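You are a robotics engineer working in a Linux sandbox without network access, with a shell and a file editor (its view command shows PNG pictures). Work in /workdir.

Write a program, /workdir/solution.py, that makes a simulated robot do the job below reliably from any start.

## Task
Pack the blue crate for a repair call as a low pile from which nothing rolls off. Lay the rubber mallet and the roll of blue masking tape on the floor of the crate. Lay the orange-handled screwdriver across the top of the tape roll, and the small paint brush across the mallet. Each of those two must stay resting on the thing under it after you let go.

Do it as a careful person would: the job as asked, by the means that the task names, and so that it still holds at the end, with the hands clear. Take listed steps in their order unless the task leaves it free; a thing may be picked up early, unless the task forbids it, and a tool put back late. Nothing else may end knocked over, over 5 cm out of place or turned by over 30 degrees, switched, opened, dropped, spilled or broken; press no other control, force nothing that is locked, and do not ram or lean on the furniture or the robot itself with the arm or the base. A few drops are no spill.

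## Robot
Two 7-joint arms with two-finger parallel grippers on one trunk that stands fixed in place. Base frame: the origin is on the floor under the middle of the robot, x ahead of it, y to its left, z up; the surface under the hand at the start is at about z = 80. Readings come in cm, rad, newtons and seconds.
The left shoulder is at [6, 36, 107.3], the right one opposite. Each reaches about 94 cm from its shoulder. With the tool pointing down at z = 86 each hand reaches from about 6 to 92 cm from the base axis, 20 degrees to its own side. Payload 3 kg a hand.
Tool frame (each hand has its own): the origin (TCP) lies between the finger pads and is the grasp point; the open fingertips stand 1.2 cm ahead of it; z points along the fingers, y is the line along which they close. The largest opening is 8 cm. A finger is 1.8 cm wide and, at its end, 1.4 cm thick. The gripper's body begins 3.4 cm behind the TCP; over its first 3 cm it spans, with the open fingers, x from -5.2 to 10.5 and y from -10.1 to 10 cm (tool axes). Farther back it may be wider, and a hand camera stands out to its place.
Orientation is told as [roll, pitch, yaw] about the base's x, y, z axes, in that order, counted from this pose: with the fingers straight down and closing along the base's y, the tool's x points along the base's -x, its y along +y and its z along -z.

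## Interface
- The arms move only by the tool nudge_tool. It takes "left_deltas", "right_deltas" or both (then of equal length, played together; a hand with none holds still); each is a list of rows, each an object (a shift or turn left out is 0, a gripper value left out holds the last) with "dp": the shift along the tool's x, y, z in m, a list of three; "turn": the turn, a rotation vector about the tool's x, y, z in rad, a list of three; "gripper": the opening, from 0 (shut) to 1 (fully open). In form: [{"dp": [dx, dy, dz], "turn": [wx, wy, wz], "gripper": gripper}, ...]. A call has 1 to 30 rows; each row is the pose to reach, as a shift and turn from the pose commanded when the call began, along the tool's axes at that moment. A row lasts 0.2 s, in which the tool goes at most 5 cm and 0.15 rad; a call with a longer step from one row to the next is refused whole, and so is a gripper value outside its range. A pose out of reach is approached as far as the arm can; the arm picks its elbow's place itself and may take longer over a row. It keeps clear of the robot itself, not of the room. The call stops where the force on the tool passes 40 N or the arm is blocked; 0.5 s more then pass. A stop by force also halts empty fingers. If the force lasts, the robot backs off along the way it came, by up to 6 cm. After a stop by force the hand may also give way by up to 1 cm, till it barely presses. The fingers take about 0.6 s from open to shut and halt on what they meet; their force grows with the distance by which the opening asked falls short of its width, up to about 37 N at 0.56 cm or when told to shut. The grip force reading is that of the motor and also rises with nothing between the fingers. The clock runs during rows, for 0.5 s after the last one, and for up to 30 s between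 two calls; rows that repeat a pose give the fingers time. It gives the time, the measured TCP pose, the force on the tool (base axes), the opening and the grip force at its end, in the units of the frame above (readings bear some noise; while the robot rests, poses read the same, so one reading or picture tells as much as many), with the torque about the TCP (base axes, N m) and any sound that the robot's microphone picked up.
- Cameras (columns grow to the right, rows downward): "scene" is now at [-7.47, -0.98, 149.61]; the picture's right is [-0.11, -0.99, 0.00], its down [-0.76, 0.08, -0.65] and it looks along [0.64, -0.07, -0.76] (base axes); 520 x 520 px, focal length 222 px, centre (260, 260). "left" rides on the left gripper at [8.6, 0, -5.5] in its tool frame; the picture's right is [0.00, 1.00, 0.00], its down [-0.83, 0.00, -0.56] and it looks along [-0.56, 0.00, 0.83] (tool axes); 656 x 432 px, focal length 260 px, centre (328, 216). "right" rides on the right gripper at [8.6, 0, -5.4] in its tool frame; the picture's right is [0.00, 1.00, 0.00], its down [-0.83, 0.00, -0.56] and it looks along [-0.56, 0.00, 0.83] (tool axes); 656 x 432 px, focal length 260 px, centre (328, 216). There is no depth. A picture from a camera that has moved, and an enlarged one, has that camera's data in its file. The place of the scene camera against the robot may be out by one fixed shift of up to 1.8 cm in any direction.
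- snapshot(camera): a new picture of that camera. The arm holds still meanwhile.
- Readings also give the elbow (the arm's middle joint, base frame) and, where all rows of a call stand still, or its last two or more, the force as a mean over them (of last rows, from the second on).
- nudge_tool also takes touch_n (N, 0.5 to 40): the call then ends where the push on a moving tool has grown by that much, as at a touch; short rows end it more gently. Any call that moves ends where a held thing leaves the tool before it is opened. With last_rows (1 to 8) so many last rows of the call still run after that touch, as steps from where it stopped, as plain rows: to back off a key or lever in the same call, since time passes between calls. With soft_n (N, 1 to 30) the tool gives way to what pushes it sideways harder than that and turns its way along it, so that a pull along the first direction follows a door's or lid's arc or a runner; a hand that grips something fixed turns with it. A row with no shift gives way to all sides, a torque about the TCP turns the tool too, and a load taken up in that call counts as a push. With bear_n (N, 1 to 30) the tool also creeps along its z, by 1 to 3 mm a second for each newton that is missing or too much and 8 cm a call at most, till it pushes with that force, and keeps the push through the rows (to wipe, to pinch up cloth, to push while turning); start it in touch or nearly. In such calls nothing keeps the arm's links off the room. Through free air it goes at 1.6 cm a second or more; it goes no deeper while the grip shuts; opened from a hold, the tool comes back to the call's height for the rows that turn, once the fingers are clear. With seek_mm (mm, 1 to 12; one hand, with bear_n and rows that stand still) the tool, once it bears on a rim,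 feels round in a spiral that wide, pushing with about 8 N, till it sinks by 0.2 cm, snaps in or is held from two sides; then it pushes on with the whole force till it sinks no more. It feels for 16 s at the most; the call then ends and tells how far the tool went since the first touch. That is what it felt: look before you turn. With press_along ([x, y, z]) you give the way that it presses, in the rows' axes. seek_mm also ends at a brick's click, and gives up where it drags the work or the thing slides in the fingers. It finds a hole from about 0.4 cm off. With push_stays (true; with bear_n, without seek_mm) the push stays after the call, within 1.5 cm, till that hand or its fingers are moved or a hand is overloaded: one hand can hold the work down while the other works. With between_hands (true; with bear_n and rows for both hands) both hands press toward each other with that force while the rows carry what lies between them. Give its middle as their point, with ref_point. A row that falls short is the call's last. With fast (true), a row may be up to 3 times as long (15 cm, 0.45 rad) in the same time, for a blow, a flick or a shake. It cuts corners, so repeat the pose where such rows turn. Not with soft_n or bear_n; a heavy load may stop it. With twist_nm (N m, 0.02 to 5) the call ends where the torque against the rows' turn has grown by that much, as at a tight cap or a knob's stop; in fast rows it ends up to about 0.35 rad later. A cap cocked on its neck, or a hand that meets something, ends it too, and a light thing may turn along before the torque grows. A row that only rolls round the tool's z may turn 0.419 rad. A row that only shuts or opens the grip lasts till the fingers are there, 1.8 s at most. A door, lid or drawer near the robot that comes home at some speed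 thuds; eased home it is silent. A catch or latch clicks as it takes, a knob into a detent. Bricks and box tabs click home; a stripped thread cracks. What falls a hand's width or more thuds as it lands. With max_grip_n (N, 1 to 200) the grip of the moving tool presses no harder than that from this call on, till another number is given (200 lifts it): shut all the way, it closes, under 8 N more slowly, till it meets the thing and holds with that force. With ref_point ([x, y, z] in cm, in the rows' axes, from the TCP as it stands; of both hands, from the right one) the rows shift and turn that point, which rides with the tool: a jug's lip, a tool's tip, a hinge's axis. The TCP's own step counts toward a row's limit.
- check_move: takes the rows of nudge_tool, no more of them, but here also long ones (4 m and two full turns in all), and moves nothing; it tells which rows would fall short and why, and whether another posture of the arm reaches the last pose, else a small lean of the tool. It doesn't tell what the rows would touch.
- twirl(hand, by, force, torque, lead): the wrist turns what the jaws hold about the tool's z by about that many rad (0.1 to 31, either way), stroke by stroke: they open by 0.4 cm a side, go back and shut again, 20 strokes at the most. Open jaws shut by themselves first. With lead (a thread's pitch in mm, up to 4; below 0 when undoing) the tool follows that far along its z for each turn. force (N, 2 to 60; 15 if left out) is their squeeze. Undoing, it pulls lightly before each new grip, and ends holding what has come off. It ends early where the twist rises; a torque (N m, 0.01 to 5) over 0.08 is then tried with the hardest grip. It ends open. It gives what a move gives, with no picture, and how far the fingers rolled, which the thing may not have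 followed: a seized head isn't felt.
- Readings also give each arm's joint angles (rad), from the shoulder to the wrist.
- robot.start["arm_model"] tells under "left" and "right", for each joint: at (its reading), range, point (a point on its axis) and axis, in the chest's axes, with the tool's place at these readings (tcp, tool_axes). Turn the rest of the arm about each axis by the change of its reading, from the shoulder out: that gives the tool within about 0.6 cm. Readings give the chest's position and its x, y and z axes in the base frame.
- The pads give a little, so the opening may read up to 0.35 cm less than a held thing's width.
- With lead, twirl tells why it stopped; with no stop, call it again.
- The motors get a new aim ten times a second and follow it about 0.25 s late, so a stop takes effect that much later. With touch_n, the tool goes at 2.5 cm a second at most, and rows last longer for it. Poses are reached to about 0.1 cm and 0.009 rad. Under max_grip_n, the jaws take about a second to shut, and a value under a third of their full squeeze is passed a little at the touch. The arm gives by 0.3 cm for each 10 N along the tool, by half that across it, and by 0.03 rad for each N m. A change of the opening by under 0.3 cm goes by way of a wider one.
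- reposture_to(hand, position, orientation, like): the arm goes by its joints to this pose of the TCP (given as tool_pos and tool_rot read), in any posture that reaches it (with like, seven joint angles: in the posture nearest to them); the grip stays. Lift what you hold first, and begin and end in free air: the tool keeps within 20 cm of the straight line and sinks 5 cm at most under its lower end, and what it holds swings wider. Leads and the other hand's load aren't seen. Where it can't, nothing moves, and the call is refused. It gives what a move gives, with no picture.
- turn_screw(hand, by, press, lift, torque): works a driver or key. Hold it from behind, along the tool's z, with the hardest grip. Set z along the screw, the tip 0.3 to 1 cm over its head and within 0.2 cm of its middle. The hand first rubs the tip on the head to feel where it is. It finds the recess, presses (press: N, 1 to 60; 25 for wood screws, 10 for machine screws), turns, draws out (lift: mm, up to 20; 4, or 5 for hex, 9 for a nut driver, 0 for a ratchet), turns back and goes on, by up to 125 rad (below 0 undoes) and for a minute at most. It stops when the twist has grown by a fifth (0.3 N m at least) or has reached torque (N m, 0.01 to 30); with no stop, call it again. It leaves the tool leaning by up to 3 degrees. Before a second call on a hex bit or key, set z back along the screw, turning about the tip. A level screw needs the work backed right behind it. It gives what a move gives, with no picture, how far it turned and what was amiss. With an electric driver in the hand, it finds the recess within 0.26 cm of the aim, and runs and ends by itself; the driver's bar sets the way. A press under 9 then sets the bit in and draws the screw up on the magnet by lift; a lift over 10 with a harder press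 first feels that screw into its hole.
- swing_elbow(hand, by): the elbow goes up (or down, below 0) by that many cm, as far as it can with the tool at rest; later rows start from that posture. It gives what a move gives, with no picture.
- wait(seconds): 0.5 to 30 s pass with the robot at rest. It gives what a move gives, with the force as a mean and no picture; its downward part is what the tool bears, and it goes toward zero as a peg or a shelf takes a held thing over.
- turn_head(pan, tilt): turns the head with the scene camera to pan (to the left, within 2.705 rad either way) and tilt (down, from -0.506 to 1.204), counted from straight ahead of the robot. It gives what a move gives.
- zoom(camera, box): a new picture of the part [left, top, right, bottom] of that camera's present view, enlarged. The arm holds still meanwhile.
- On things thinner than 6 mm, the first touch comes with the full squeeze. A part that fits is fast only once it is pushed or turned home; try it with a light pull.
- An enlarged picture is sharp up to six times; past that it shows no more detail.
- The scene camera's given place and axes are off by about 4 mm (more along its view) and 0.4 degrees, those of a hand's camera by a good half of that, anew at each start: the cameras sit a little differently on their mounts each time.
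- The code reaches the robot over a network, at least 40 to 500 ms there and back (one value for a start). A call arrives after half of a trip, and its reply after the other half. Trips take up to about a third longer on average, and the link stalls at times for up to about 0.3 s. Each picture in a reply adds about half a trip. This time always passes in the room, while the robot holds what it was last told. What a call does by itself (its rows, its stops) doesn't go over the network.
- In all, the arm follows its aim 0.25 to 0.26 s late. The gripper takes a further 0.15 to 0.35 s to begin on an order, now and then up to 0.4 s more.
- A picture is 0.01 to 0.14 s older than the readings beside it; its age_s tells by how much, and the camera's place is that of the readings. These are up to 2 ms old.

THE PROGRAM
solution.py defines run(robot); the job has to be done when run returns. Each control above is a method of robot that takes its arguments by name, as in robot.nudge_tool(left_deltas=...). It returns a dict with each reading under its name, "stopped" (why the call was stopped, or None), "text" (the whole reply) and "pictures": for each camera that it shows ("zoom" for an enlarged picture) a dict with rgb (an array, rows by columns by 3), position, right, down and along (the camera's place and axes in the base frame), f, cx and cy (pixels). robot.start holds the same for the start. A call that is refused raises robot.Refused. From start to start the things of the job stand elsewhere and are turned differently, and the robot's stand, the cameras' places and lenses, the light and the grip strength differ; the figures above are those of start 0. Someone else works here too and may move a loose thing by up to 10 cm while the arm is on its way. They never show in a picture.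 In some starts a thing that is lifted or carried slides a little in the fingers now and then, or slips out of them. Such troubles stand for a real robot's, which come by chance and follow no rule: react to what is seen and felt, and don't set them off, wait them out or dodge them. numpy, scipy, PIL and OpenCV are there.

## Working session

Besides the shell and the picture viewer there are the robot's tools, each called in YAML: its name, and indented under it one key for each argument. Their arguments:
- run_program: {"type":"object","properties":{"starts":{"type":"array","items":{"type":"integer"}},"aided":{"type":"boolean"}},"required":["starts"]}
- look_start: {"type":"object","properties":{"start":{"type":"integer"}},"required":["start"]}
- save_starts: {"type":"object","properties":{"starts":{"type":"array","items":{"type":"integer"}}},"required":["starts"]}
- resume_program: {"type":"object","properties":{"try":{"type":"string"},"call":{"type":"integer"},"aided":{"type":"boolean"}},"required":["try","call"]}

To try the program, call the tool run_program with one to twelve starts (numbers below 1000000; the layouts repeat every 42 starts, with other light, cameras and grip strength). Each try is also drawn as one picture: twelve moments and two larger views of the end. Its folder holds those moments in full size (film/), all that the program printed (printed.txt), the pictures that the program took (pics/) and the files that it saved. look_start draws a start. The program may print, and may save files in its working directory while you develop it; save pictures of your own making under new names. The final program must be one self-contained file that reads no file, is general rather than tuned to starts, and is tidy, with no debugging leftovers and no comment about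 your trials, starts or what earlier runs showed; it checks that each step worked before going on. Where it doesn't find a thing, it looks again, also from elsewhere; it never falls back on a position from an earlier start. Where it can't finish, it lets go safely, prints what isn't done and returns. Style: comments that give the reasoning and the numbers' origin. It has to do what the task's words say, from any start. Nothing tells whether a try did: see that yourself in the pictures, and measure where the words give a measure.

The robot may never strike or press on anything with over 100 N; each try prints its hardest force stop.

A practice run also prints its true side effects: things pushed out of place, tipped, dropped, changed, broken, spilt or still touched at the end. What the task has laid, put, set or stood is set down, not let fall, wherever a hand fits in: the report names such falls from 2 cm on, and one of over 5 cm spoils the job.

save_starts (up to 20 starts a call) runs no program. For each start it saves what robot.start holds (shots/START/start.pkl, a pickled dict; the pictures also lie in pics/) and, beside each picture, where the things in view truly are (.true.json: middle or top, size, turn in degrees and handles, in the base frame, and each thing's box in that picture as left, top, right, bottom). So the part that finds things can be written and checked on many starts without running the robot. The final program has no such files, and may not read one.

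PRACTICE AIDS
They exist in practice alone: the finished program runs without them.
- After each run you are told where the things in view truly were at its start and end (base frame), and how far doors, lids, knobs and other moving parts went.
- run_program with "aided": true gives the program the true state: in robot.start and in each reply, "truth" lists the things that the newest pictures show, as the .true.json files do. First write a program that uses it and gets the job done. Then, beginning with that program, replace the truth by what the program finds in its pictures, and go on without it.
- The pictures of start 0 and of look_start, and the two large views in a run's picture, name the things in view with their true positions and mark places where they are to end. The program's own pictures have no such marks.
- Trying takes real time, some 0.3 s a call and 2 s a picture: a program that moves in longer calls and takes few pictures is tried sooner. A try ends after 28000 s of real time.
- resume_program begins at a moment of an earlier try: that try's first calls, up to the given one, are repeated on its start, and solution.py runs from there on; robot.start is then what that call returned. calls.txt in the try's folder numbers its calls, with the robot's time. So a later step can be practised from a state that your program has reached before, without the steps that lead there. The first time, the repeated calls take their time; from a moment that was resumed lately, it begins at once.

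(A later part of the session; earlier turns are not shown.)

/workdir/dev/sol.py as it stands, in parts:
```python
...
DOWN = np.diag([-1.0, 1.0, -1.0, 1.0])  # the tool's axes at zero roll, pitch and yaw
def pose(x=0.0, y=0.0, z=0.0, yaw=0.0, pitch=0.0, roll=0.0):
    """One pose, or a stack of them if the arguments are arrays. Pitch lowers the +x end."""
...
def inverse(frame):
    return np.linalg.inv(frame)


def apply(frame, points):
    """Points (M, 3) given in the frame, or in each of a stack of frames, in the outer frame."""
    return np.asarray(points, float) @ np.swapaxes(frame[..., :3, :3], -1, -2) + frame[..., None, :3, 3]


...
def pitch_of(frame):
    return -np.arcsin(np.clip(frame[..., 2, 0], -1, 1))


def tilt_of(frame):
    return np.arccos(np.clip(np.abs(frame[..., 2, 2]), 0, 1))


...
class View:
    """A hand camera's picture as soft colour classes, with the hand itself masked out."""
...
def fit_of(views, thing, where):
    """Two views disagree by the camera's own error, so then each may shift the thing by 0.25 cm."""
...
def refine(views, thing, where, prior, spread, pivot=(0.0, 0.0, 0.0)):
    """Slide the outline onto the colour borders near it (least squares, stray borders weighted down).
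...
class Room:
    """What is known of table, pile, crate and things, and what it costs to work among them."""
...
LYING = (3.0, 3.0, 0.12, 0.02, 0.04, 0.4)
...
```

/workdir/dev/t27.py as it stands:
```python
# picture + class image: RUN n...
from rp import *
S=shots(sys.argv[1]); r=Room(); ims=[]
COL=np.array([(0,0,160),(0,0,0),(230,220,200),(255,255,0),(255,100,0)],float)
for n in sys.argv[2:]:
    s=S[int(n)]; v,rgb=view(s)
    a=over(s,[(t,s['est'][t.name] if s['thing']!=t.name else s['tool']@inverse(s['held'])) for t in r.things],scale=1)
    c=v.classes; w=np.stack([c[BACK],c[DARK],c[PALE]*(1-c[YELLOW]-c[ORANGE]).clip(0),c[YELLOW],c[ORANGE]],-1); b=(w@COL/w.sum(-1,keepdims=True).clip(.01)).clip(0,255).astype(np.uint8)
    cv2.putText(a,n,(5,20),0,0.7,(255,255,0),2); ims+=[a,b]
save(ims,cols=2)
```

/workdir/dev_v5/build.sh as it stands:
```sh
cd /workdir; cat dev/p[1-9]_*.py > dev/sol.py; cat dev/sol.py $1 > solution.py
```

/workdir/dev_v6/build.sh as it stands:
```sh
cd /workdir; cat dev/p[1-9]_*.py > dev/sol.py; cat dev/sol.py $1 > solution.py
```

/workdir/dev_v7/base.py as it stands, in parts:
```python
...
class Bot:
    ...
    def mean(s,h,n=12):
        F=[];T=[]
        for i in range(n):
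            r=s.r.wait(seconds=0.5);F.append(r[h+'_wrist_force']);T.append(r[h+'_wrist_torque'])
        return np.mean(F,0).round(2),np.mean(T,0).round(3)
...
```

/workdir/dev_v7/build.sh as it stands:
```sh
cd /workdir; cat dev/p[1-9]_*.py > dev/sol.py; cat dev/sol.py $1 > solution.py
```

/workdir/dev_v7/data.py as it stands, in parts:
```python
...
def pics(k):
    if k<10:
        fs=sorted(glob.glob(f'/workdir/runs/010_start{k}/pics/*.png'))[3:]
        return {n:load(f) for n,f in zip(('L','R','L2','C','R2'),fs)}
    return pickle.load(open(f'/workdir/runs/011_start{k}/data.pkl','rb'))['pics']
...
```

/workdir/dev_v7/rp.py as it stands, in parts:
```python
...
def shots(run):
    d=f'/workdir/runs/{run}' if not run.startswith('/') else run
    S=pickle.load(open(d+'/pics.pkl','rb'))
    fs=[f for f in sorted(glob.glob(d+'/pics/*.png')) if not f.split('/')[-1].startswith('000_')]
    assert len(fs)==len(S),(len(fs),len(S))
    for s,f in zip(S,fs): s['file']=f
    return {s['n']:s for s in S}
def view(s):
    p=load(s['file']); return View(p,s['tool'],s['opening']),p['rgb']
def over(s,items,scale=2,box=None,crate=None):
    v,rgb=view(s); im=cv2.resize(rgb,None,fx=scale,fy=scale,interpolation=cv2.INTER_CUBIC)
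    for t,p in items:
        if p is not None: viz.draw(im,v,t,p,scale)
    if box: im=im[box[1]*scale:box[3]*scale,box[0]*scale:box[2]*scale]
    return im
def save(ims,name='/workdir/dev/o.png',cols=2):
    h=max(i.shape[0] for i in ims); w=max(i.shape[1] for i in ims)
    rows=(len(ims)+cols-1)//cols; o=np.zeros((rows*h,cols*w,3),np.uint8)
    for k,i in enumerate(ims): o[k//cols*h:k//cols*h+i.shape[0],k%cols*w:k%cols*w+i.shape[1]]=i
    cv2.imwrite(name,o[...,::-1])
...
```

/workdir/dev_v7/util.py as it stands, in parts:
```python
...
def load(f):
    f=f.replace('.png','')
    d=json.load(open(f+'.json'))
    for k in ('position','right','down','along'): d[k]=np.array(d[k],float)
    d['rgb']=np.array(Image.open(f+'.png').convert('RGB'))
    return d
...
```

View /workdir/dev/o.png

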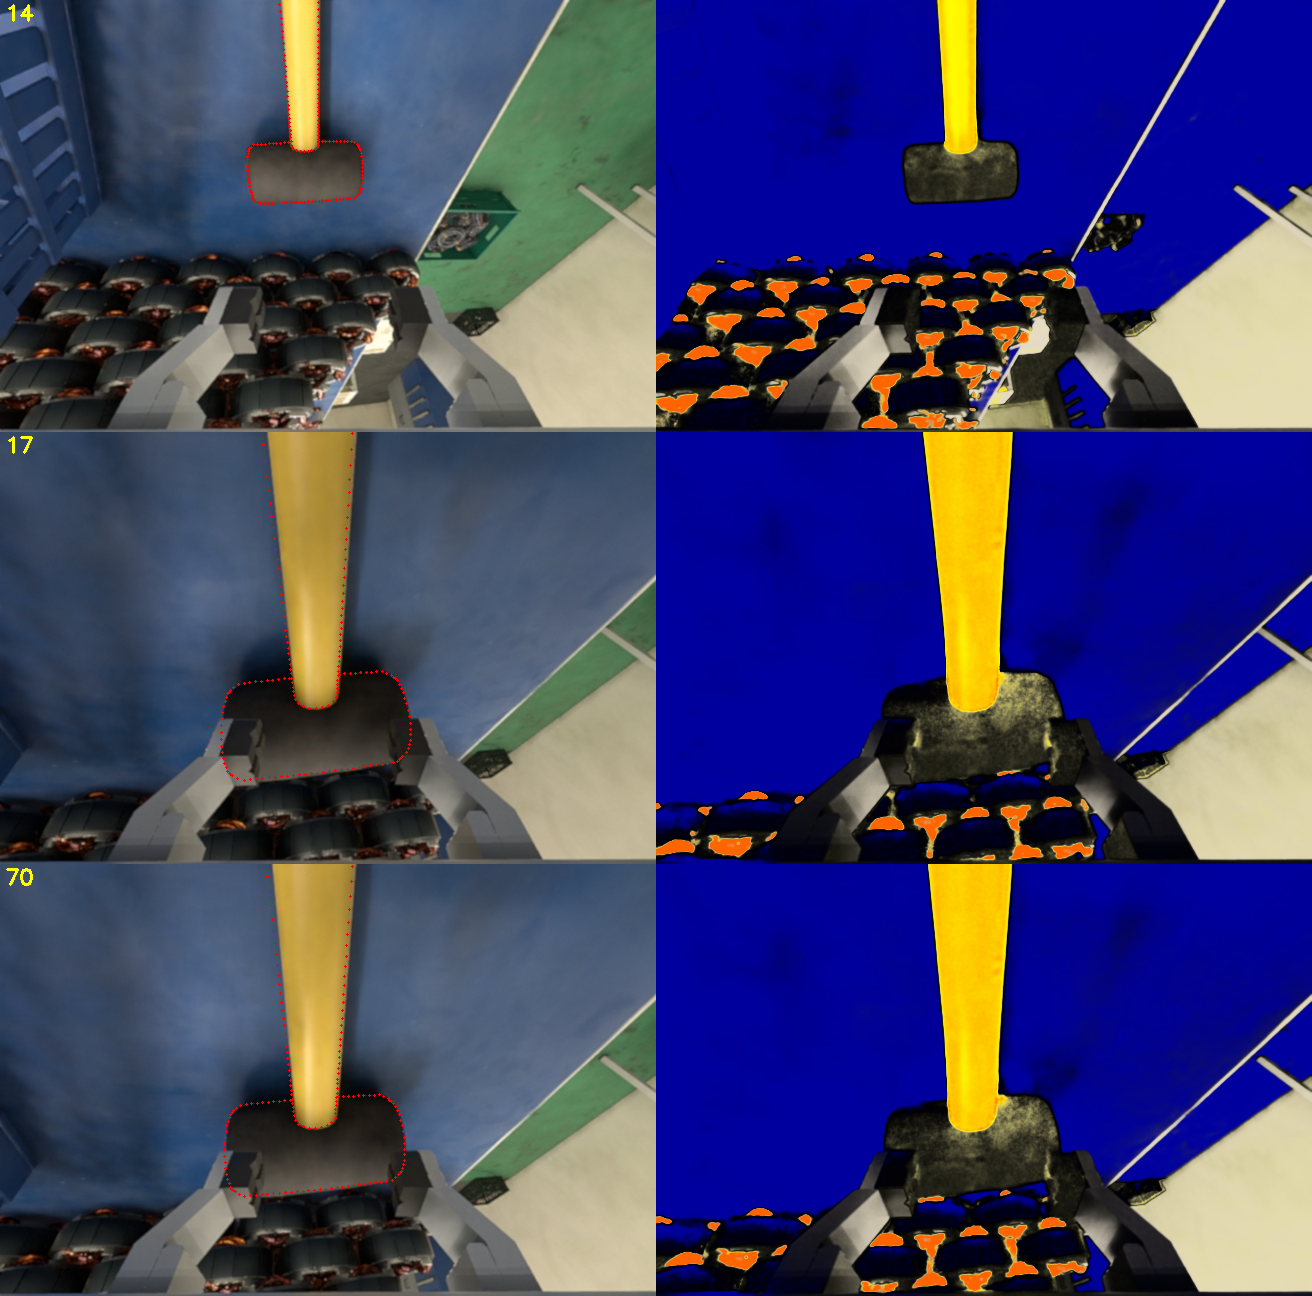

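```bash
cd /workdir/dev; PYTHONPATH=.:$PYTHONPATH python t27.py 029_start50 20 23 49
```

```text
(no output)
```

View /workdir/dev/o.png

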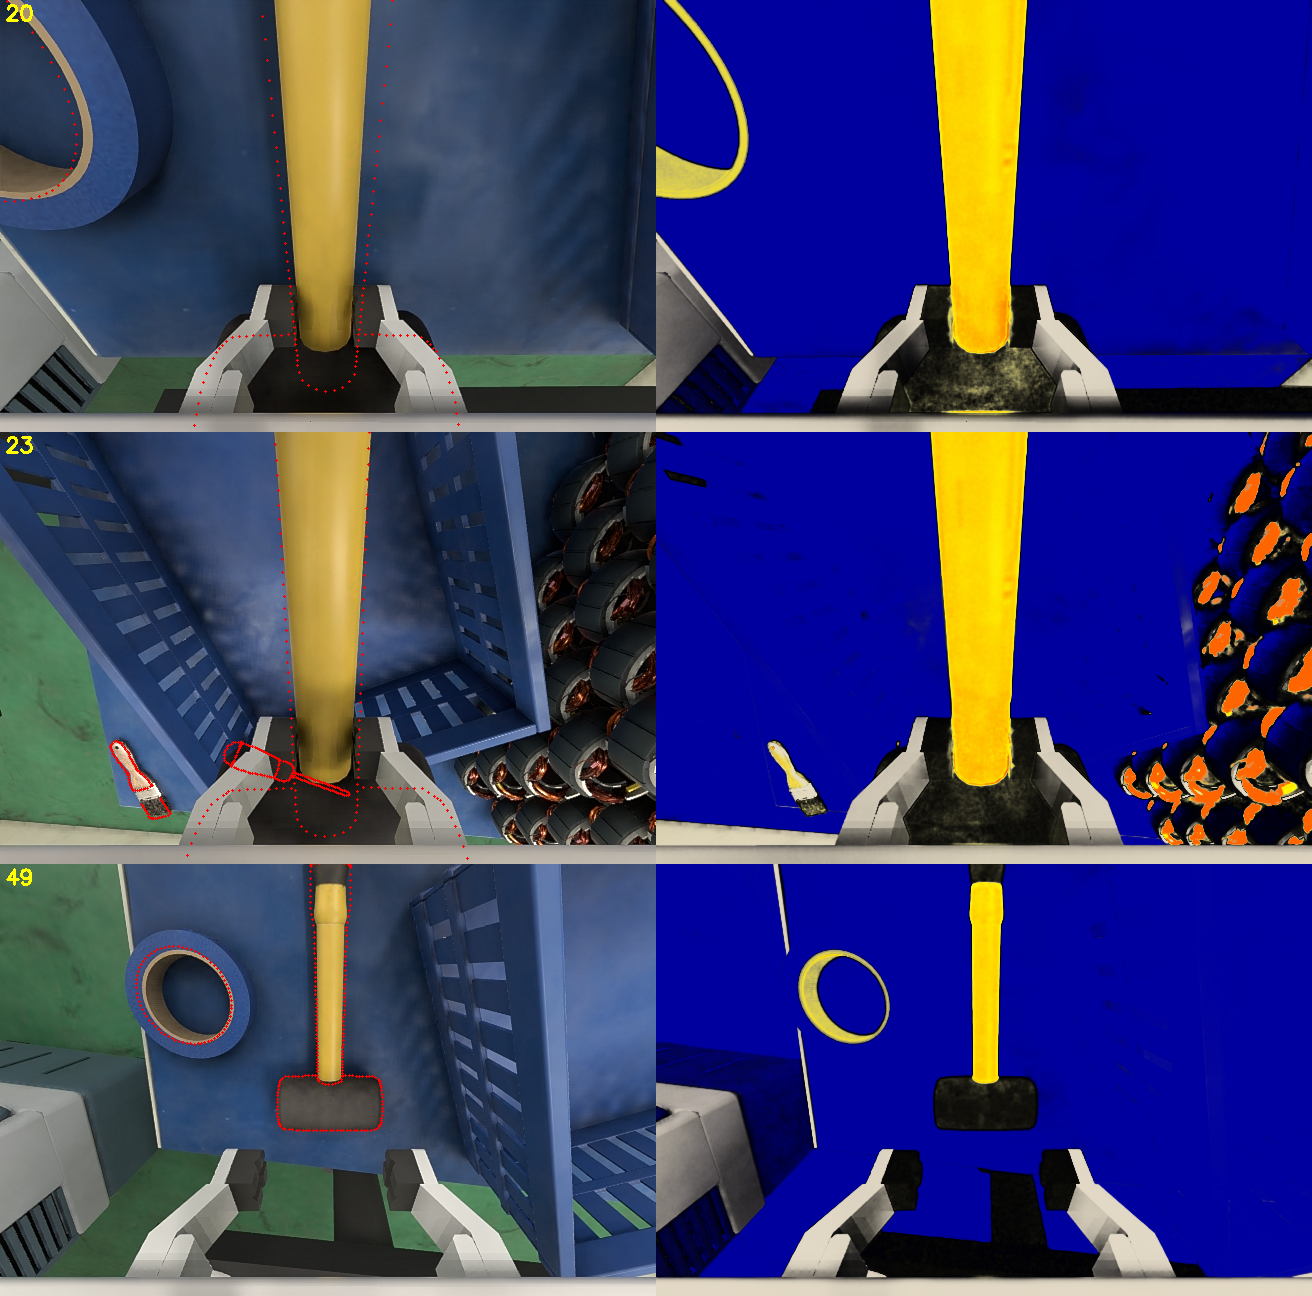

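```bash
cd /workdir/dev; cat > t28.py <<'E'
# true place of held things in the tool frame, per carry (aided runs)
import pickle,glob,numpy as np,sys
from sol import *
np.set_printoptions(suppress=True,precision=2,linewidth=200)
for f in sorted(glob.glob('/workdir/runs/*/pics.pkl')):
    if len(sys.argv)>1 and not any(a in f for a in sys.argv[1:]): continue
    S=pickle.load(open(f,'rb')); cur=[]
    for s in S+[dict(thing=None)]:
        if s['thing'] and s['thing'] in s['truth']:
            t=s['truth'][s['thing']]; T=s['tool']@DOWN
            cur.append((s['n'],s['thing'],apply(inverse(T),[t['centre']])[0],t.get('tilt'),inverse(s['held']@DOWN),np.degrees(tilt_of(T))))
        elif not s['thing'] and cur:
            d=np.array([c[2] for c in cur]); e=np.array([c[4][:3,3] for c in cur]); ps=np.degrees([pitch_of(c[4]) for c in cur])
            if np.ptp(d,axis=0).max()>0.45 or np.ptp(ps)>7:
                print(f.split('/')[-2],cur[0][1])
                for c in cur[:5]: print('    ',c[0],'true',c[2],'tilt',c[3],'hand',round(c[5]),'| est before',c[4][:3,3],round(np.degrees(pitch_of(c[4])),1))
            cur=[]
E
PYTHONPATH=.:$PYTHONPATH python t28.py 2>&1 | head -230; cat ../shots/3/pics/000_left.true.json | head -c 900
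```

```text
013_start0 brush
     141 true [ 2.21  0.08 -0.93] tilt 3 hand 1 | est before [ 2.45 -0.05 -0.79] 0.4
     143 true [ 2.23 -0.01 -1.16] tilt 3 hand 4 | est before [ 2.5   0.04 -0.9 ] -3.5
     146 true [ 2.24  0.05 -1.17] tilt 4 hand 8 | est before [ 2.45  0.03 -1.13] -7.9
     149 true [ 2.17  0.01 -1.21] tilt 3 hand 7 | est before [ 2.49  0.06 -1.13] -6.9
     151 true [ 2.2   0.05 -1.19] tilt 3 hand 7 | est before [ 2.49  0.06 -1.13] -6.9
013_start5 screwdriver
     213 true [-5.12  0.29  0.22] tilt 108 hand 11 | est before [-4.99  0.02 -1.48] 9.2
     215 true [-5.06  0.38  0.17] tilt 107 hand 17 | est before [-5.19 -0.02  0.32] -10.4
     218 true [-5.09  0.29  0.22] tilt 107 hand 20 | est before [-5.3  -0.02  0.68] -13.8
013_start5 screwdriver
     251 true [-5.14  0.38  0.19] tilt 105 hand 7 | est before [-4.97 -0.03 -1.46] 9.2
     253 true [-5.15  0.32  0.14] tilt 104 hand 15 | est before [-5.2  -0.03  0.32] -10.2
     256 true [-5.11  0.33  0.15] tilt 104 hand 19 | est before [-5.33 -0.08  0.72] -14.1
013_start5 brush
     279 true [ 2.39 -0.09 -1.36] tilt 7 hand 2 | est before [ 2.46  0.04 -0.85] 0.0
     281 true [ 2.41  0.04 -1.31] tilt 2 hand 9 | est before [ 2.32 -0.02 -1.13] -8.6
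     284 true [ 2.33  0.03 -1.63] tilt 1 hand 13 | est before [ 2.01 -0.04 -1.2 ] -13.0
     287 true [ 2.38  0.03 -1.58] tilt 1 hand 14 | est before [ 2.11 -0.02 -1.16] -13.1
     289 true [ 2.34  0.01 -1.68] tilt 1 hand 14 | est before [ 2.11 -0.02 -1.16] -13.1
014_start17 screwdriver
     108 true [ -6.17   1.38 -17.8 ] tilt 157 hand 28 | est before [ 3.78 -0.07 -2.66] -25.5
     112 true [ 0.9   1.37 -4.51] tilt 157 hand 28 | est before [ 3.78 -0.07 -2.66] -25.5
014_start6 screwdriver
     137 true [ 6.72 -0.   -4.13] tilt 168 hand 19 | est before [ 6.41 -0.02 -3.45] 22.7
     139 true [ 6.62 -0.02 -4.07] tilt 168 hand 19 | est before [ 6.41 -0.02 -3.45] 22.7
     141 true [ 6.64  0.03 -4.14] tilt 170 hand 29 | est before [ 4.91  0.05 -4.29] 33.1
     144 true [ 6.56 -0.04 -4.17] tilt 170 hand 28 | est before [ 5.    0.06 -4.21] 32.1
016_start0 mallet
     55 true [-7.67 -0.05 -0.36] tilt 12 hand 15 | est before [-7.54  0.17  1.15] 10.3
     57 true [-7.77  0.02 -0.32] tilt 9 hand 9 | est before [-7.52  0.19 -1.4 ] -8.5
     60 true [-7.71  0.03 -0.33] tilt 9 hand 9 | est before [-7.5   0.21 -1.53] -9.3
     65 true [-7.69 -0.04 -0.52] tilt 13 hand 9 | est before [-7.5   0.23 -1.54] -9.2
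     71 true [-7.68  0.06 -0.55] tilt 13 hand 10 | est before [-7.47  0.12 -1.7 ] -10.2
017_start12 tape
     232 true [-0.02 -4.61 -1.92] tilt 179 hand 7 | est before [-0.06 -4.62 -0.34] 7.1
     234 true [ 0.05 -4.62 -1.91] tilt 179 hand 7 | est before [-0.06 -4.62 -0.34] 7.1
     236 true [ 0.03 -4.63 -1.98] tilt 179 hand 7 | est before [-0.06 -4.62 -0.34] 7.1
     238 true [ 0.01 -4.62 -1.9 ] tilt 179 hand 7 | est before [-0.06 -4.62 -0.34] 7.1
     242 true [ 0.06 -4.64 -1.89] tilt 179 hand 7 | est before [-0.06 -4.62 -0.34] 7.1
020_start14 mallet
     23 true [-6.43  0.04  0.11] tilt 0 hand 3 | est before [-6.08  0.02 -0.74] -3.8
     26 true [-6.26  0.02  1.01] tilt 5 hand 2 | est before [-6.11  0.06 -0.4 ] -0.9
     29 true [-6.28 -0.    1.01] tilt 6 hand 2 | est before [-6.11 -0.01  0.5 ] 6.6
     31 true [-6.39 -0.02  0.99] tilt 2 hand 8 | est before [-6.1  -0.03  0.45] 4.8
     34 true [-6.34 -0.01  1.02] tilt 2 hand 8 | est before [-6.09 -0.05  0.49] 4.3
020_start14 brush
     233 true [-2.31  0.01 -1.22] tilt 4 hand 1 | est before [-2.49  0.11 -0.95] -0.1
     235 true [-2.18 -0.04 -1.73] tilt 9 hand 4 | est before [-2.44  0.01 -1.1 ] -3.7
     237 true [-2.25 -0.02 -1.69] tilt 1 hand 12 | est before [-2.53 -0.04 -1.46] -11.2
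     240 true [-2.16 -0.06 -1.94] tilt 6 hand 11 | est before [-2.53 -0.05 -1.47] -10.7
     243 true [-2.13 -0.01 -1.92] tilt 3 hand 15 | est before [-2.56 -0.03 -1.71] -14.8
024_start11 screwdriver
     309 true [-4.04 -1.27 -6.75] tilt 159 hand 48 | est before [-4.22 -0.   -6.1 ] 50.2
     311 true [ 5.48  0.66 -6.84] tilt 102 hand 52 | est before [-3.98 -1.09 -6.56] 53.3
     315 true [ 5.45  0.62 -6.89] tilt 101 hand 51 | est before [-3.98 -1.09 -6.56] 53.3
     317 true [ 5.44  0.64 -6.89] tilt 102 hand 52 | est before [-3.98 -1.09 -6.56] 53.3
     321 true [ 5.44  0.63 -6.83] tilt 102 hand 52 | est before [-3.98 -1.09 -6.56] 53.3
024_start12 screwdriver
     262 true [-4.8  -0.01 -0.77] tilt 4 hand 7 | est before [-4.96 -0.01 -0.59] 2.5
     264 true [-4.77 -0.08 -0.83] tilt 12 hand 7 | est before [-4.97  0.08 -1.24] 9.3
     267 true [-4.7   0.01 -0.85] tilt 17 hand 10 | est before [-4.86  0.05 -1.41] 11.1
024_start12 tape
     288 true [ 0.1  -4.67 -0.39] tilt 0 hand 6 | est before [-0.02 -4.7  -0.26] 6.7
     290 true [ 0.08 -4.53 -0.74] tilt 2 hand 2 | est before [ 0.68 -4.71 -0.55] 1.7
     293 true [ 0.12 -4.62 -0.84] tilt 7 hand 3 | est before [ 0.59 -4.54 -0.66] -2.7
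028_start23 screwdriver
     120 true [-5.63  0.29 -4.82] tilt 66 hand 27 | est before [-5.92 -0.12 -3.93] 29.9
     124 true [-4.43  0.28 -5.93] tilt 70 hand 37 | est before [-5.28 -0.18 -4.97] 39.6
     126 true [-4.44  0.24 -5.99] tilt 70 hand 51 | est before [-4.   -0.23 -6.2 ] 53.6
     129 true [-4.38  0.26 -5.95] tilt 70 hand 53 | est before [-3.91 -0.25 -6.3 ] 54.8
{"time_s": 0.0, "things": [{"name": "rubber mallet", "centre": [72.2, 17.9, 82.9], "size": [31.9, 10.1, 5.8], "yaw": 4.0, "tilt": 0, "foot_top_z": [80.0, 85.8], "handles": [[62.2, 17.2, 81.5]], "box": [289, 157, 342, 311]}, {"name": "blue crate", "top": [67.5, -10.1, 80.6], "size": [36.0, 26.0], "yaw": 162.0}, {"name": "masking tape", "centre": [55.5, 33.8, 81.2], "size": [11.2, 11.2, 2.5], "yaw": 2.0, "tilt": 0, "foot_top_z": [80.0, 82.5], "box": [374, 111, 458, 191]}, {"name": "cross screwdriver", "centre": [86.5, -40.5, 81.5], "size": [20.4, 3.4, 3.1], "yaw": -23.0, "tilt": 0, "foot_top_z": [80.0, 83.1], "handles": [[81.3, -38.3, 81.5]], "box": [18, 259, 48, 295]}, {"name": "paint brush", "centre": [66.6, -48.7, 80.6], "size": [15.4, 3.6, 1.2], "yaw": -64.0, "tilt": 0, "foot_top_z": [80.0, 81.2], "handles": [[64.6, -44.6, 80.5]]}, {"name": "blue crate", "centre": [67.5, -10.1, 87.5], 
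```

```bash
cd /workdir; sed -n 14,24p runs/029_start50/calls.txt; cat > solution.py <<'E'
def run(robot):
    s=robot.start
    print({k:v for k,v in s.items() if 'right' in k})
    r=robot.snapshot(camera='right')
    print([t for t in r.get('truth',[]) if 'mallet' in t['name']])
    p=r['pictures']['right']; print({k:v for k,v in p.items() if k!='rgb'})
E
```

```text
14 42.9 s nudge_tool
15 43.1 s snapshot
16 44.7 s nudge_tool
17 47.6 s nudge_tool
18 49.5 s nudge_tool
19 51.7 s nudge_tool
20 51.9 s snapshot
21 59.0 s nudge_tool
22 62.7 s nudge_tool
23 63.0 s snapshot
24 64.1 s nudge_tool
```

resume_program:
  try: "029_start50"
  call: 18
  aided: true

```text
start 50: the program ran to its end; ended at 50 s after 1 calls; force stops 0; side effects: mallet is still touched; picture: runs/030_start50/film.png
truly, at the start (base frame, cm): rubber mallet middle [66.8, 20.0, 82.9], turned -180.0 degrees; blue crate top [74.0, -11.2, 80.6], turned 119.0 degrees; masking tape middle [66.8, 32.0, 81.2], turned 90.0 degrees; cross screwdriver middle [75.8, -42.7, 81.5], turned -21.0 degrees; paint brush middle [51.9, -48.2, 80.6], turned -70.0 degrees; blue crate middle [74.0, -11.2, 87.5], turned 119.0 degrees
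truly, at the end (base frame, cm): rubber mallet middle [66.8, 20.1, 82.9], turned -180.0 degrees; blue crate top [74.0, -11.2, 80.6], turned 119.0 degrees; masking tape middle [66.8, 32.0, 81.2], turned 90.0 degrees; cross screwdriver middle [75.8, -42.7, 81.5], turned -21.0 degrees; blue crate middle [74.0, -11.2, 87.5], turned 119.0 degrees
{'right_tool_pos': [59.06, 20.11, 82.43], 'right_tool_rot': [0.007, 0.047, -3.138], 'right_wrist_force': [-1.2, -2.1, 0.6], 'right_mean force': [-0.38, -0.83, -0.04], 'right_wrist_torque': [0.06, 0.26, 0.11], 'right_opening': 2.29, 'right_gripper_force': 35.3, 'right_joint angles': [0.511, 1.091, 0.508, 1.112, -0.567, 1.042, -2.086], 'right_elbow': [31.32, -17.13, 115.6], "right joints allow a turn about the tool's z of": [4.538, -1.571]}
[{'name': 'rubber mallet', 'centre': [66.8, 20.1, 82.9], 'size': [31.9, 10.1, 5.8], 'yaw': -180.0, 'tilt': 0, 'foot_top_z': [80.0, 85.8], 'handles': [[76.8, 20.2, 81.5]]}]
{'position': array([67.34, 20.14, 88.21]), 'right': array([ 0.0037, -1.    ,  0.0075]), 'down': array([-8.519e-01,  7.000e-04,  5.237e-01]), 'along': array([-0.5237, -0.0083, -0.8518]), 'f': 260.5, 'cx': 328.0, 'cy': 216.0, 'age_s': 0.042}
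```

resume_program:
  try: "029_start50"
  call: 19
  aided: true

```text
start 50: the program ran to its end; ended at 52 s after 1 calls; force stops 0; side effects: mallet is still touched; picture: runs/031_start50/film.png
truly, at the start (base frame, cm): rubber mallet middle [66.8, 20.0, 82.9], turned -180.0 degrees; blue crate top [74.0, -11.2, 80.6], turned 119.0 degrees; masking tape middle [66.8, 32.0, 81.2], turned 90.0 degrees; cross screwdriver middle [75.8, -42.7, 81.5], turned -21.0 degrees; paint brush middle [51.9, -48.2, 80.6], turned -70.0 degrees; blue crate middle [74.0, -11.2, 87.5], turned 119.0 degrees
truly, at the end (base frame, cm): rubber mallet middle [66.8, 20.1, 86.0], turned -180.0 degrees; blue crate top [74.0, -11.2, 80.6], turned 119.0 degrees; masking tape middle [66.8, 32.0, 81.2], turned 90.0 degrees; blue crate middle [74.0, -11.2, 87.5], turned 119.0 degrees
{'right_tool_pos': [59.05, 20.11, 85.43], 'right_tool_rot': [0.009, 0.049, -3.14], 'right_wrist_force': [0.0, -0.3, -5.4], 'right_wrist_torque': [-0.03, -0.06, 0.01], 'right_opening': 2.28, 'right_gripper_force': 34.9, 'right_joint angles': [0.504, 1.042, 0.52, 1.124, -0.555, 1.079, -2.087], 'right_elbow': [30.96, -17.43, 117.31], "right joints allow a turn about the tool's z of": [4.538, -1.571]}
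[{'name': 'rubber mallet', 'centre': [66.8, 20.1, 86.0], 'size': [31.9, 10.1, 5.8], 'yaw': -180.0, 'tilt': 0, 'foot_top_z': [83.0, 88.9], 'handles': [[76.8, 20.1, 84.6]]}]
{'position': array([67.32, 20.16, 91.28]), 'right': array([ 0.0017, -1.    ,  0.0095]), 'down': array([-0.8531,  0.0036,  0.5217]), 'along': array([-0.5217, -0.009 , -0.8531]), 'f': 260.5, 'cx': 328.0, 'cy': 216.0, 'age_s': 0.024}
```

```bash
cd /workdir/dev; ls ../runs/031_start50/pics ../runs/030_start50/pics; cat > x1.py <<'E'
from rp import *
S=shots('029_start50'); r=Room(); m=r.mallet
ims=[]
for run,z,tool in(('030_start50',82.2,pose(59.06,20.11,82.43,-3.138,.047,.007)),('031_start50',85.3,pose(59.05,20.11,85.43,-3.14,.049,.009))):
    f=sorted(glob.glob(f'/workdir/runs/{run}/pics/*right.png'))[-1]
    s=dict(file=f,tool=tool@DOWN,opening=2.28)
    ims.append(over(s,[(m,pose(66.8,20.1,z,np.pi,-0.054))],scale=1))
s=S[20]; ims.append(over(s,[(m,pose(66.8,20.1,85.3,np.pi,-0.054))],scale=1)); print(s['tool'][:3,3],view(s)[0].eye)
s=S[15]; ims.append(over(s,[(m,pose(66.8,20.1,82.2,np.pi,-0.054))],scale=1))
save(ims)
E
PYTHONPATH=.:$PYTHONPATH python x1.py
```

```text
../runs/030_start50/pics:
025_right.json
025_right.png

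../runs/031_start50/pics:
026_right.json
026_right.png
[59.02 20.09 85.46] [67.31 20.14 91.26]
```

View /workdir/dev/o.png

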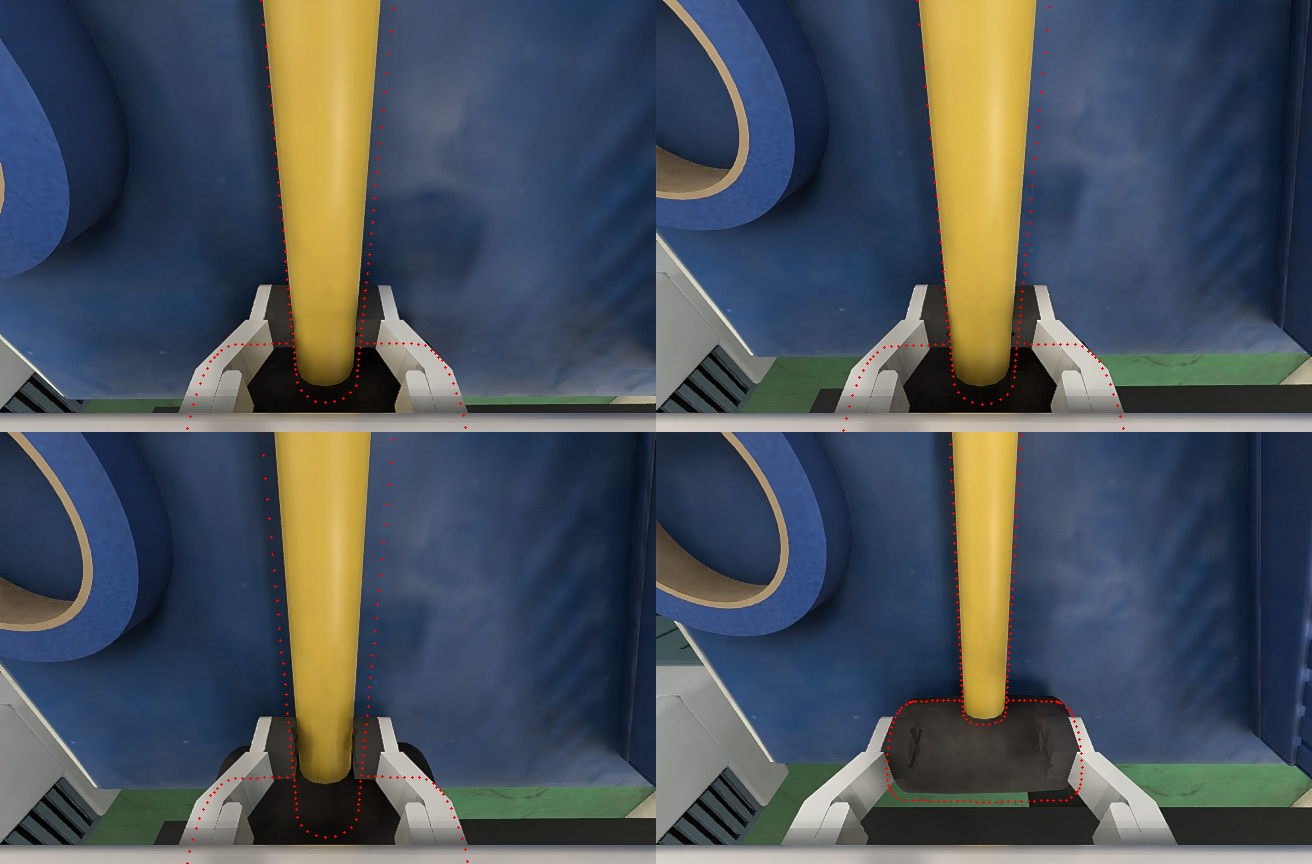

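```bash
cd /workdir/dev; bash build.sh dev/hook.py; cat > t29.py <<'E'
import glob,numpy as np,cv2,json
np.set_printoptions(suppress=True,precision=2,linewidth=200)
seen=set()
for d in sorted(glob.glob('/workdir/runs/*_start*'),reverse=True):
    k=d.split('start')[-1]
    for cam in('left','right'):
        fs=sorted(glob.glob(d+f'/pics/*_{cam}.png'))
        if (k,cam) in seen or len(fs)<5: continue
        seen.add((k,cam)); A=[];B=[]
        for f in fs[:14]:
            im=cv2.imread(f)[...,::-1].astype(float)
            s=np.median(im[422:430,200:456].reshape(-1,3),0); A.append([np.log(s[0]/s[2]),np.log(s[1]/np.sqrt(s[0]*s[2])),s[1]])
            r,g,b=im.reshape(-1,3).T; m=(b>r+15)&(b>g+8)&(b>70)
            if m.sum()>20000:
                s=np.median(im.reshape(-1,3)[m],0); B.append([np.log(s[0]/s[2]),np.log(s[1]/np.sqrt(s[0]*s[2])),s[1]])
        print(k.rjust(3),cam.ljust(5),'strip',np.mean(A,0),np.std(A,0),' blue',np.mean(B,0),np.std(B,0))
E
python t29.py | sort -n
```

```text
  0 left  strip [ -0.2    0.01 108.5 ] [ 0.1   0.04 11.97]  blue [-0.86 -0.02 81.64] [ 0.08  0.03 14.31]
  0 right strip [-0.12  0.04 70.36] [ 0.08  0.01 20.35]  blue [-0.85 -0.05 91.21] [0.03 0.01 4.95]
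  1 left  strip [  0.1    0.07 102.36] [ 0.13  0.02 56.77]  blue [ -0.68   0.01 102.07] [ 0.04  0.01 10.  ]
  1 right strip [ 0.15  0.06 77.79] [ 0.1   0.03 40.56]  blue [-0.67 -0.03 71.36] [0.05 0.02 3.5 ]
  2 left  strip [-0.3   0.07 52.82] [ 0.36  0.1  23.67]  blue [-0.93 -0.01 84.  ] [ 0.07  0.03 11.33]
  2 right strip [-0.55  0.01 64.86] [ 0.43  0.09 37.5 ]  blue [-0.88 -0.04 79.71] [ 0.06  0.03 13.83]
  3 left  strip [ 0.11  0.01 98.57] [ 0.05  0.03 47.37]  blue [-0.66 -0.05 82.79] [ 0.06  0.02 13.08]
  3 right strip [ -0.08   0.   121.  ] [ 0.11  0.04 17.76]  blue [-0.77 -0.04 80.5 ] [ 0.09  0.02 14.83]
  4 left  strip [ -0.05   0.02 116.25] [ 0.28  0.04 59.29]  blue [-0.81 -0.02 89.29] [ 0.08  0.03 13.31]
  4 right strip [-0.1   0.04 87.89] [ 0.1   0.05 48.88]  blue [-0.94 -0.01 88.64] [ 0.09  0.02 17.25]
  5 left  strip [ -0.08   0.02 107.11] [ 0.14  0.03 51.99]  blue [-0.85 -0.04 87.36] [ 0.1   0.02 14.92]
  5 right strip [ -0.22  -0.01 111.29] [ 0.38  0.06 56.91]  blue [-0.78 -0.05 82.64] [0.07 0.02 8.25]
  6 left  strip [-0.14  0.01 78.94] [ 0.26  0.03 22.04]  blue [-0.76 -0.04 85.78] [ 0.06  0.02 11.74]
  6 right strip [  0.09   0.01 144.39] [ 0.06  0.03 18.08]  blue [-0.71 -0.04 76.86] [ 0.05  0.02 12.06]
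  7 right strip [ -0.08   0.02 133.79] [ 0.11  0.03 18.25]  blue [-0.83 -0.03 84.36] [ 0.09  0.02 13.66]
  8 left  strip [ -0.13   0.02 105.94] [ 0.24  0.05 40.63]  blue [-0.88 -0.03 76.33] [ 0.1   0.02 11.43]
  8 right strip [ -0.07   0.01 136.39] [ 0.07  0.03 14.  ]  blue [-0.85 -0.03 77.5 ] [0.08 0.03 8.1 ]
  9 left  strip [-0.39 -0.   87.71] [ 0.37  0.07 32.17]  blue [ -0.88   0.   113.08] [ 0.03  0.01 14.52]
  9 right strip [-0.3   0.   79.96] [ 0.35  0.05 49.89]  blue [-0.88 -0.04 83.57] [ 0.04  0.02 10.56]
 10 left  strip [ -0.11   0.02 160.89] [ 0.34  0.05 66.81]  blue [-0.91 -0.04 79.33] [ 0.12  0.03 13.35]
 10 right strip [-0.06  0.06 65.5 ] [ 0.25  0.09 27.54]  blue [-0.78 -0.04 77.  ] [0.06 0.02 9.02]
 11 left  strip [-0.06  0.01 99.07] [ 0.31  0.05 59.43]  blue [-0.75 -0.03 74.21] [0.04 0.02 8.74]
 11 right strip [-0.34 -0.02 54.39] [ 0.43  0.12 23.3 ]  blue [-0.8  -0.05 76.86] [ 0.06  0.03 12.97]
 12 left  strip [ -0.2    0.01 111.93] [ 0.16  0.05 12.73]  blue [-0.9  -0.01 84.86] [ 0.12  0.03 14.63]
 12 right strip [-0.21 -0.01 77.07] [ 0.28  0.07 20.43]  blue [-0.79 -0.04 86.5 ] [ 0.06  0.02 12.26]
 13 left  strip [  0.1    0.03 102.93] [ 0.2   0.03 50.13]  blue [-0.67 -0.05 72.93] [0.08 0.04 7.69]
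 13 right strip [ -0.15   0.03 102.68] [ 0.27  0.04 33.28]  blue [-0.67 -0.01 92.36] [0.13 0.03 9.87]
 14 left  strip [-0.04  0.04 68.29] [ 0.05  0.04 46.32]  blue [-0.9  -0.01 92.71] [0.06 0.01 6.08]
 14 right strip [-0.06  0.03 90.93] [ 0.08  0.03 46.02]  blue [-0.92 -0.04 77.64] [ 0.08  0.02 11.15]
 15 left  strip [  0.05   0.07 124.4 ] [ 0.03  0.02 42.87]  blue [ -0.8   -0.01 101.4 ] [ 0.02  0.01 10.21]
 15 right strip [-0.22  0.04 87.  ] [ 0.38  0.03 40.44]  blue [-0.83 -0.03 73.14] [0.07 0.02 9.58]
 16 left  strip [ -0.05  -0.01 125.89] [ 0.11  0.03 18.68]  blue [-0.78 -0.06 81.71] [ 0.08  0.03 13.67]
 16 right strip [ -0.08   0.04 134.5 ] [ 0.28  0.03 68.51]  blue [-0.81 -0.04 84.5 ] [ 0.06  0.03 15.45]
 17 left  strip [ -0.05   0.06 133.29] [ 0.11  0.02 75.62]  blue [-0.89 -0.01 93.21] [ 0.06  0.03 15.26]
 17 right strip [-0.18  0.03 84.79] [ 0.23  0.06 50.07]  blue [-0.87 -0.02 89.5 ] [ 0.07  0.02 11.85]
 18 left  strip [ -0.01  -0.   118.18] [ 0.04  0.02 10.18]  blue [-0.82 -0.03 68.93] [0.05 0.02 4.46]
 18 right strip [ -0.1    0.02 141.86] [ 0.11  0.03 16.67]  blue [-0.79 -0.03 87.  ] [ 0.05  0.01 10.04]
 19 left  strip [ -0.09  -0.06 121.5 ] [ 0.09  0.03 13.57]  blue [-0.8  -0.08 81.5 ] [0.07 0.03 7.44]
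 19 right strip [  0.03   0.03 107.21] [ 0.26  0.03 52.79]  blue [-0.75 -0.04 82.  ] [ 0.09  0.02 12.05]
 20 left  strip [ -0.19   0.01 131.21] [ 0.22  0.04 62.82]  blue [-0.94 -0.02 92.  ] [ 0.1   0.03 16.41]
 20 right strip [-0.24  0.04 93.  ] [ 0.13  0.04 39.71]  blue [-0.88  0.01 96.64] [0.1  0.03 8.84]
 21 left  strip [ -0.11   0.02 112.86] [ 0.28  0.05 59.41]  blue [-0.77 -0.02 83.36] [ 0.06  0.03 12.85]
 21 right strip [ -0.14   0.03 105.79] [ 0.17  0.03 35.88]  blue [-0.74 -0.03 95.43] [0.05 0.02 5.38]
 22 left  strip [ -0.1   -0.01 101.57] [ 0.11  0.04 12.8 ]  blue [-0.7  -0.06 79.93] [ 0.07  0.02 11.16]
 22 right strip [ -0.     0.02 133.64] [ 0.07  0.04 16.44]  blue [-0.75 -0.03 92.64] [ 0.08  0.02 16.65]
 23 left  strip [ -0.16   0.   103.43] [0.1  0.03 8.72]  blue [-0.86 -0.02 72.36] [0.06 0.02 9.21]
 23 right strip [-0.46  0.02 88.86] [ 0.25  0.05 24.54]  blue [-0.85 -0.01 80.64] [0.03 0.01 5.89]
 24 left  strip [ -0.02   0.   135.79] [ 0.04  0.02 11.07]  blue [-0.8  -0.05 80.43] [ 0.07  0.02 12.08]
 24 right strip [ -0.25   0.   105.86] [ 0.22  0.05 23.44]  blue [-0.89 -0.03 83.36] [ 0.08  0.02 11.62]
 25 left  strip [ -0.05   0.03 144.57] [ 0.27  0.04 58.18]  blue [-0.85 -0.03 90.29] [ 0.08  0.02 13.72]
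 25 right strip [ 0.02  0.04 98.04] [ 0.1   0.02 64.63]  blue [-0.8  -0.03 82.93] [ 0.08  0.02 10.04]
 26 left  strip [ -0.04   0.03 101.71] [ 0.21  0.08 48.09]  blue [-0.87 -0.02 69.43] [0.07 0.02 6.15]
 26 right strip [-0.16  0.04 92.61] [ 0.26  0.03 38.01]  blue [-0.91 -0.03 73.79] [ 0.08  0.02 12.51]
 27 left  strip [ -0.11   0.04 126.86] [ 0.32  0.05 60.23]  blue [-0.82 -0.01 88.86] [ 0.11  0.02 13.69]
 27 right strip [-0.2   0.03 75.57] [ 0.41  0.06 32.52]  blue [-0.72 -0.02 75.29] [ 0.07  0.03 11.06]
 28 left  strip [  0.03   0.04 107.79] [ 0.31  0.03 50.53]  blue [-0.74 -0.03 81.64] [0.07 0.02 9.29]
 28 right strip [-0.08  0.04 67.  ] [ 0.12  0.04 31.01]  blue [-0.8  -0.02 80.93] [0.05 0.01 6.96]
 29 left  strip [ -0.02   0.01 164.59] [ 0.06  0.02 18.62]  blue [-0.81 -0.04 81.91] [ 0.07  0.02 10.18]
 29 right strip [ -0.15   0.02 107.5 ] [ 0.11  0.04 18.3 ]  blue [-0.84 -0.01 77.07] [0.07 0.03 9.29]
 30 right strip [ -0.1    0.08 104.61] [ 0.2   0.09 56.92]  blue [-0.87 -0.01 87.86] [ 0.08  0.02 15.89]
 31 left  strip [ -0.11   0.   112.43] [ 0.12  0.04 19.19]  blue [-0.8  -0.03 77.79] [ 0.06  0.03 11.38]
 31 right strip [ -0.1    0.01 131.57] [ 0.08  0.04 20.  ]  blue [-0.82 -0.04 77.93] [ 0.08  0.02 11.86]
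 42 left  strip [-0.21  0.03 90.86] [ 0.22  0.05 15.62]  blue [-0.75 -0.03 76.  ] [0.04 0.02 8.76]
 42 right strip [-0.52  0.05 93.14] [ 0.35  0.05 39.38]  blue [-0.97 -0.01 80.07] [ 0.08  0.03 11.5 ]
 43 left  strip [-0.13  0.02 98.79] [ 0.13  0.02 56.36]  blue [-0.91 -0.04 83.79] [ 0.08  0.03 15.08]
 43 right strip [-0.21  0.05 81.29] [ 0.18  0.03 54.83]  blue [-0.99 -0.02 69.  ] [0.05 0.03 7.37]
 44 left  strip [-0.28  0.03 61.43] [ 0.37  0.08 48.39]  blue [-0.87 -0.04 75.  ] [ 0.05  0.03 11.52]
 44 right strip [-0.42 -0.   79.57] [ 0.35  0.06 35.04]  blue [-0.92 -0.03 73.79] [ 0.07  0.02 12.43]
 45 left  strip [ 0.11  0.04 90.21] [ 0.07  0.04 21.62]  blue [-0.57 -0.03 83.64] [0.05 0.01 7.93]
 45 right strip [ 0.    0.03 97.46] [ 0.14  0.05 32.17]  blue [-0.72 -0.02 91.64] [0.06 0.02 7.21]
 46 left  strip [ -0.04   0.04 121.11] [ 0.18  0.05 54.76]  blue [-0.89  0.   83.21] [ 0.07  0.03 11.28]
 46 right strip [-0.07  0.04 80.36] [ 0.29  0.04 45.2 ]  blue [-0.82 -0.02 76.07] [ 0.07  0.03 10.9 ]
 47 left  strip [-0.09  0.02 84.27] [ 0.14  0.03 58.47]  blue [-0.82 -0.04 77.64] [ 0.11  0.02 12.4 ]
 48 left  strip [ -0.08   0.01 105.82] [ 0.14  0.05 14.42]  blue [-0.77 -0.01 77.  ] [0.08 0.03 8.54]
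 48 right strip [ -0.04   0.05 161.5 ] [ 0.1   0.03 48.89]  blue [-0.76  0.01 91.43] [0.04 0.02 4.87]
 49 right strip [-0.04  0.03 85.29] [ 0.07  0.02 13.98]  blue [-0.77 -0.02 55.14] [0.06 0.02 2.17]
 50 left  strip [-0.26  0.02 82.67] [ 0.38  0.04 40.97]  blue [-0.91 -0.02 71.83] [0.07 0.02 8.32]
 50 right strip [  0.09   0.02 172.29] [ 0.04  0.02 32.26]  blue [-0.71 -0.04 71.29] [0.04 0.03 7.89]
 51 left  strip [ -0.11   0.02 132.38] [0.05 0.02 7.63]  blue [-0.83 -0.   92.62] [0.02 0.01 9.91]
 51 right strip [-0.45  0.   64.39] [ 0.45  0.03 37.54]  blue [-0.79 -0.03 75.93] [0.06 0.02 6.4 ]
 52 right strip [ 0.07  0.06 62.8 ] [ 0.2   0.1  33.49]  blue [-0.77 -0.03 91.4 ] [ 0.04  0.02 12.45]
 53 left  strip [ 0.05  0.06 91.75] [ 0.09  0.05 51.24]  blue [-0.84  0.   84.57] [ 0.07  0.02 10.83]
 53 right strip [-0.23  0.05 59.21] [ 0.31  0.05 37.58]  blue [-0.87 -0.02 79.79] [ 0.05  0.02 10.42]
```

```bash
cd /workdir/dev; nproc; cat > t30.py <<'E'
# fit quality with and without white balance from the table's blue
from rp import *
import sys
def tint_of(rgb):
    r,g,b=np.asarray(rgb,float)[::4,::4].reshape(-1,3).T; m=(b>r+15)&(b>g+8)&(b>70)
    return np.median(np.log((r[m]+1)/b[m]))+0.81 if m.mean()>0.07 else None
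def one(run):
    try: S=shots(run)
    except Exception as e: return []
    r=Room(); T={'left':[],'right':[]}; out=[]
    for n,s in list(S.items())[:45]:
        p=load(s['file']); t=tint_of(p['rgb'])
        if t is not None: T[s['cam']].append(t)
        t=np.mean(T[s['cam']] or [0]); vs=[]
        for k in(0,0.5,1,1.3):
            q=dict(p); q['rgb']=p['rgb']*np.exp(np.array([-.5,0,.5])*t*k); vs.append(View(q,s['tool'],s['opening']))
        for th in r.things:
            e=s['est'][th.name]
            if e is None or s['thing']==th.name: continue
            if fit_of(vs[:1],th,e).share<0.45: continue
            f=refine(vs[2:3],th,e,e,LYING)
            out.append((run,n,th.name,t,[fit_of([v],th,f.pose).quality for v in vs]))
    return out
if __name__=='__main__':
    from multiprocessing import Pool
    runs={d.split('start')[-1]:d for d in sorted(glob.glob('/workdir/runs/02*_start*')) if glob.glob(d+'/pics.pkl')}
    R=sum(Pool(4).map(one,list(runs.values())),[]); pickle.dump(R,open('/tmp/wb.pkl','wb'))
    np.set_printoptions(precision=3,suppress=True)
    for name in('mallet','tape','screwdriver','brush'):
        for lo,hi in((-1,-.08),(-.08,0),(0,.08),(.08,.15),(.15,1)):
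            Q=np.array([x[4] for x in R if x[2]==name and lo<x[3]<=hi and max(x[4])>0.45])
            if len(Q): print(name,lo,hi,len(Q),Q.mean(0),np.percentile(Q,10,axis=0))
E
time OMP_NUM_THREADS=1 PYTHONPATH=.:$PYTHONPATH python t30.py
```

```text
2
mallet -1 -0.08 67 [0.731 0.754 0.753 0.739] [0.593 0.626 0.626 0.617]
mallet -0.08 0 189 [0.78  0.784 0.784 0.781] [0.649 0.659 0.663 0.657]
mallet 0 0.08 156 [0.788 0.794 0.794 0.793] [0.664 0.67  0.671 0.671]
mallet 0.08 0.15 67 [0.721 0.766 0.782 0.779] [0.57  0.619 0.648 0.656]
mallet 0.15 1 12 [0.595 0.761 0.77  0.725] [0.468 0.684 0.622 0.529]
tape -1 -0.08 65 [0.861 0.874 0.878 0.878] [0.78  0.811 0.81  0.803]
tape -0.08 0 166 [0.923 0.926 0.928 0.928] [0.822 0.822 0.827 0.828]
tape 0 0.08 151 [0.925 0.923 0.92  0.917] [0.816 0.811 0.804 0.802]
tape 0.08 0.15 62 [0.878 0.875 0.866 0.857] [0.751 0.723 0.684 0.655]
tape 0.15 1 5 [0.971 0.986 0.972 0.937] [0.959 0.979 0.947 0.884]
screwdriver -1 -0.08 37 [0.626 0.663 0.685 0.687] [0.489 0.523 0.543 0.547]
screwdriver -0.08 0 121 [0.723 0.733 0.739 0.741] [0.582 0.589 0.595 0.601]
screwdriver 0 0.08 129 [0.745 0.74  0.732 0.725] [0.57  0.572 0.561 0.547]
screwdriver 0.08 0.15 60 [0.704 0.718 0.706 0.689] [0.539 0.561 0.555 0.552]
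brush -1 -0.08 31 [0.721 0.777 0.807 0.807] [0.595 0.675 0.712 0.692]
brush -0.08 0 70 [0.776 0.784 0.788 0.788] [0.551 0.574 0.591 0.601]
brush 0 0.08 49 [0.791 0.792 0.789 0.786] [0.614 0.597 0.589 0.589]
brush 0.08 0.15 43 [0.758 0.792 0.797 0.79 ] [0.682 0.719 0.736 0.728]
brush 0.15 1 1 [0.454 0.695 0.799 0.79 ] [0.454 0.695 0.799 0.79 ]
real	1m16.683s
user	2m12.495s
sys	0m11.651s
```

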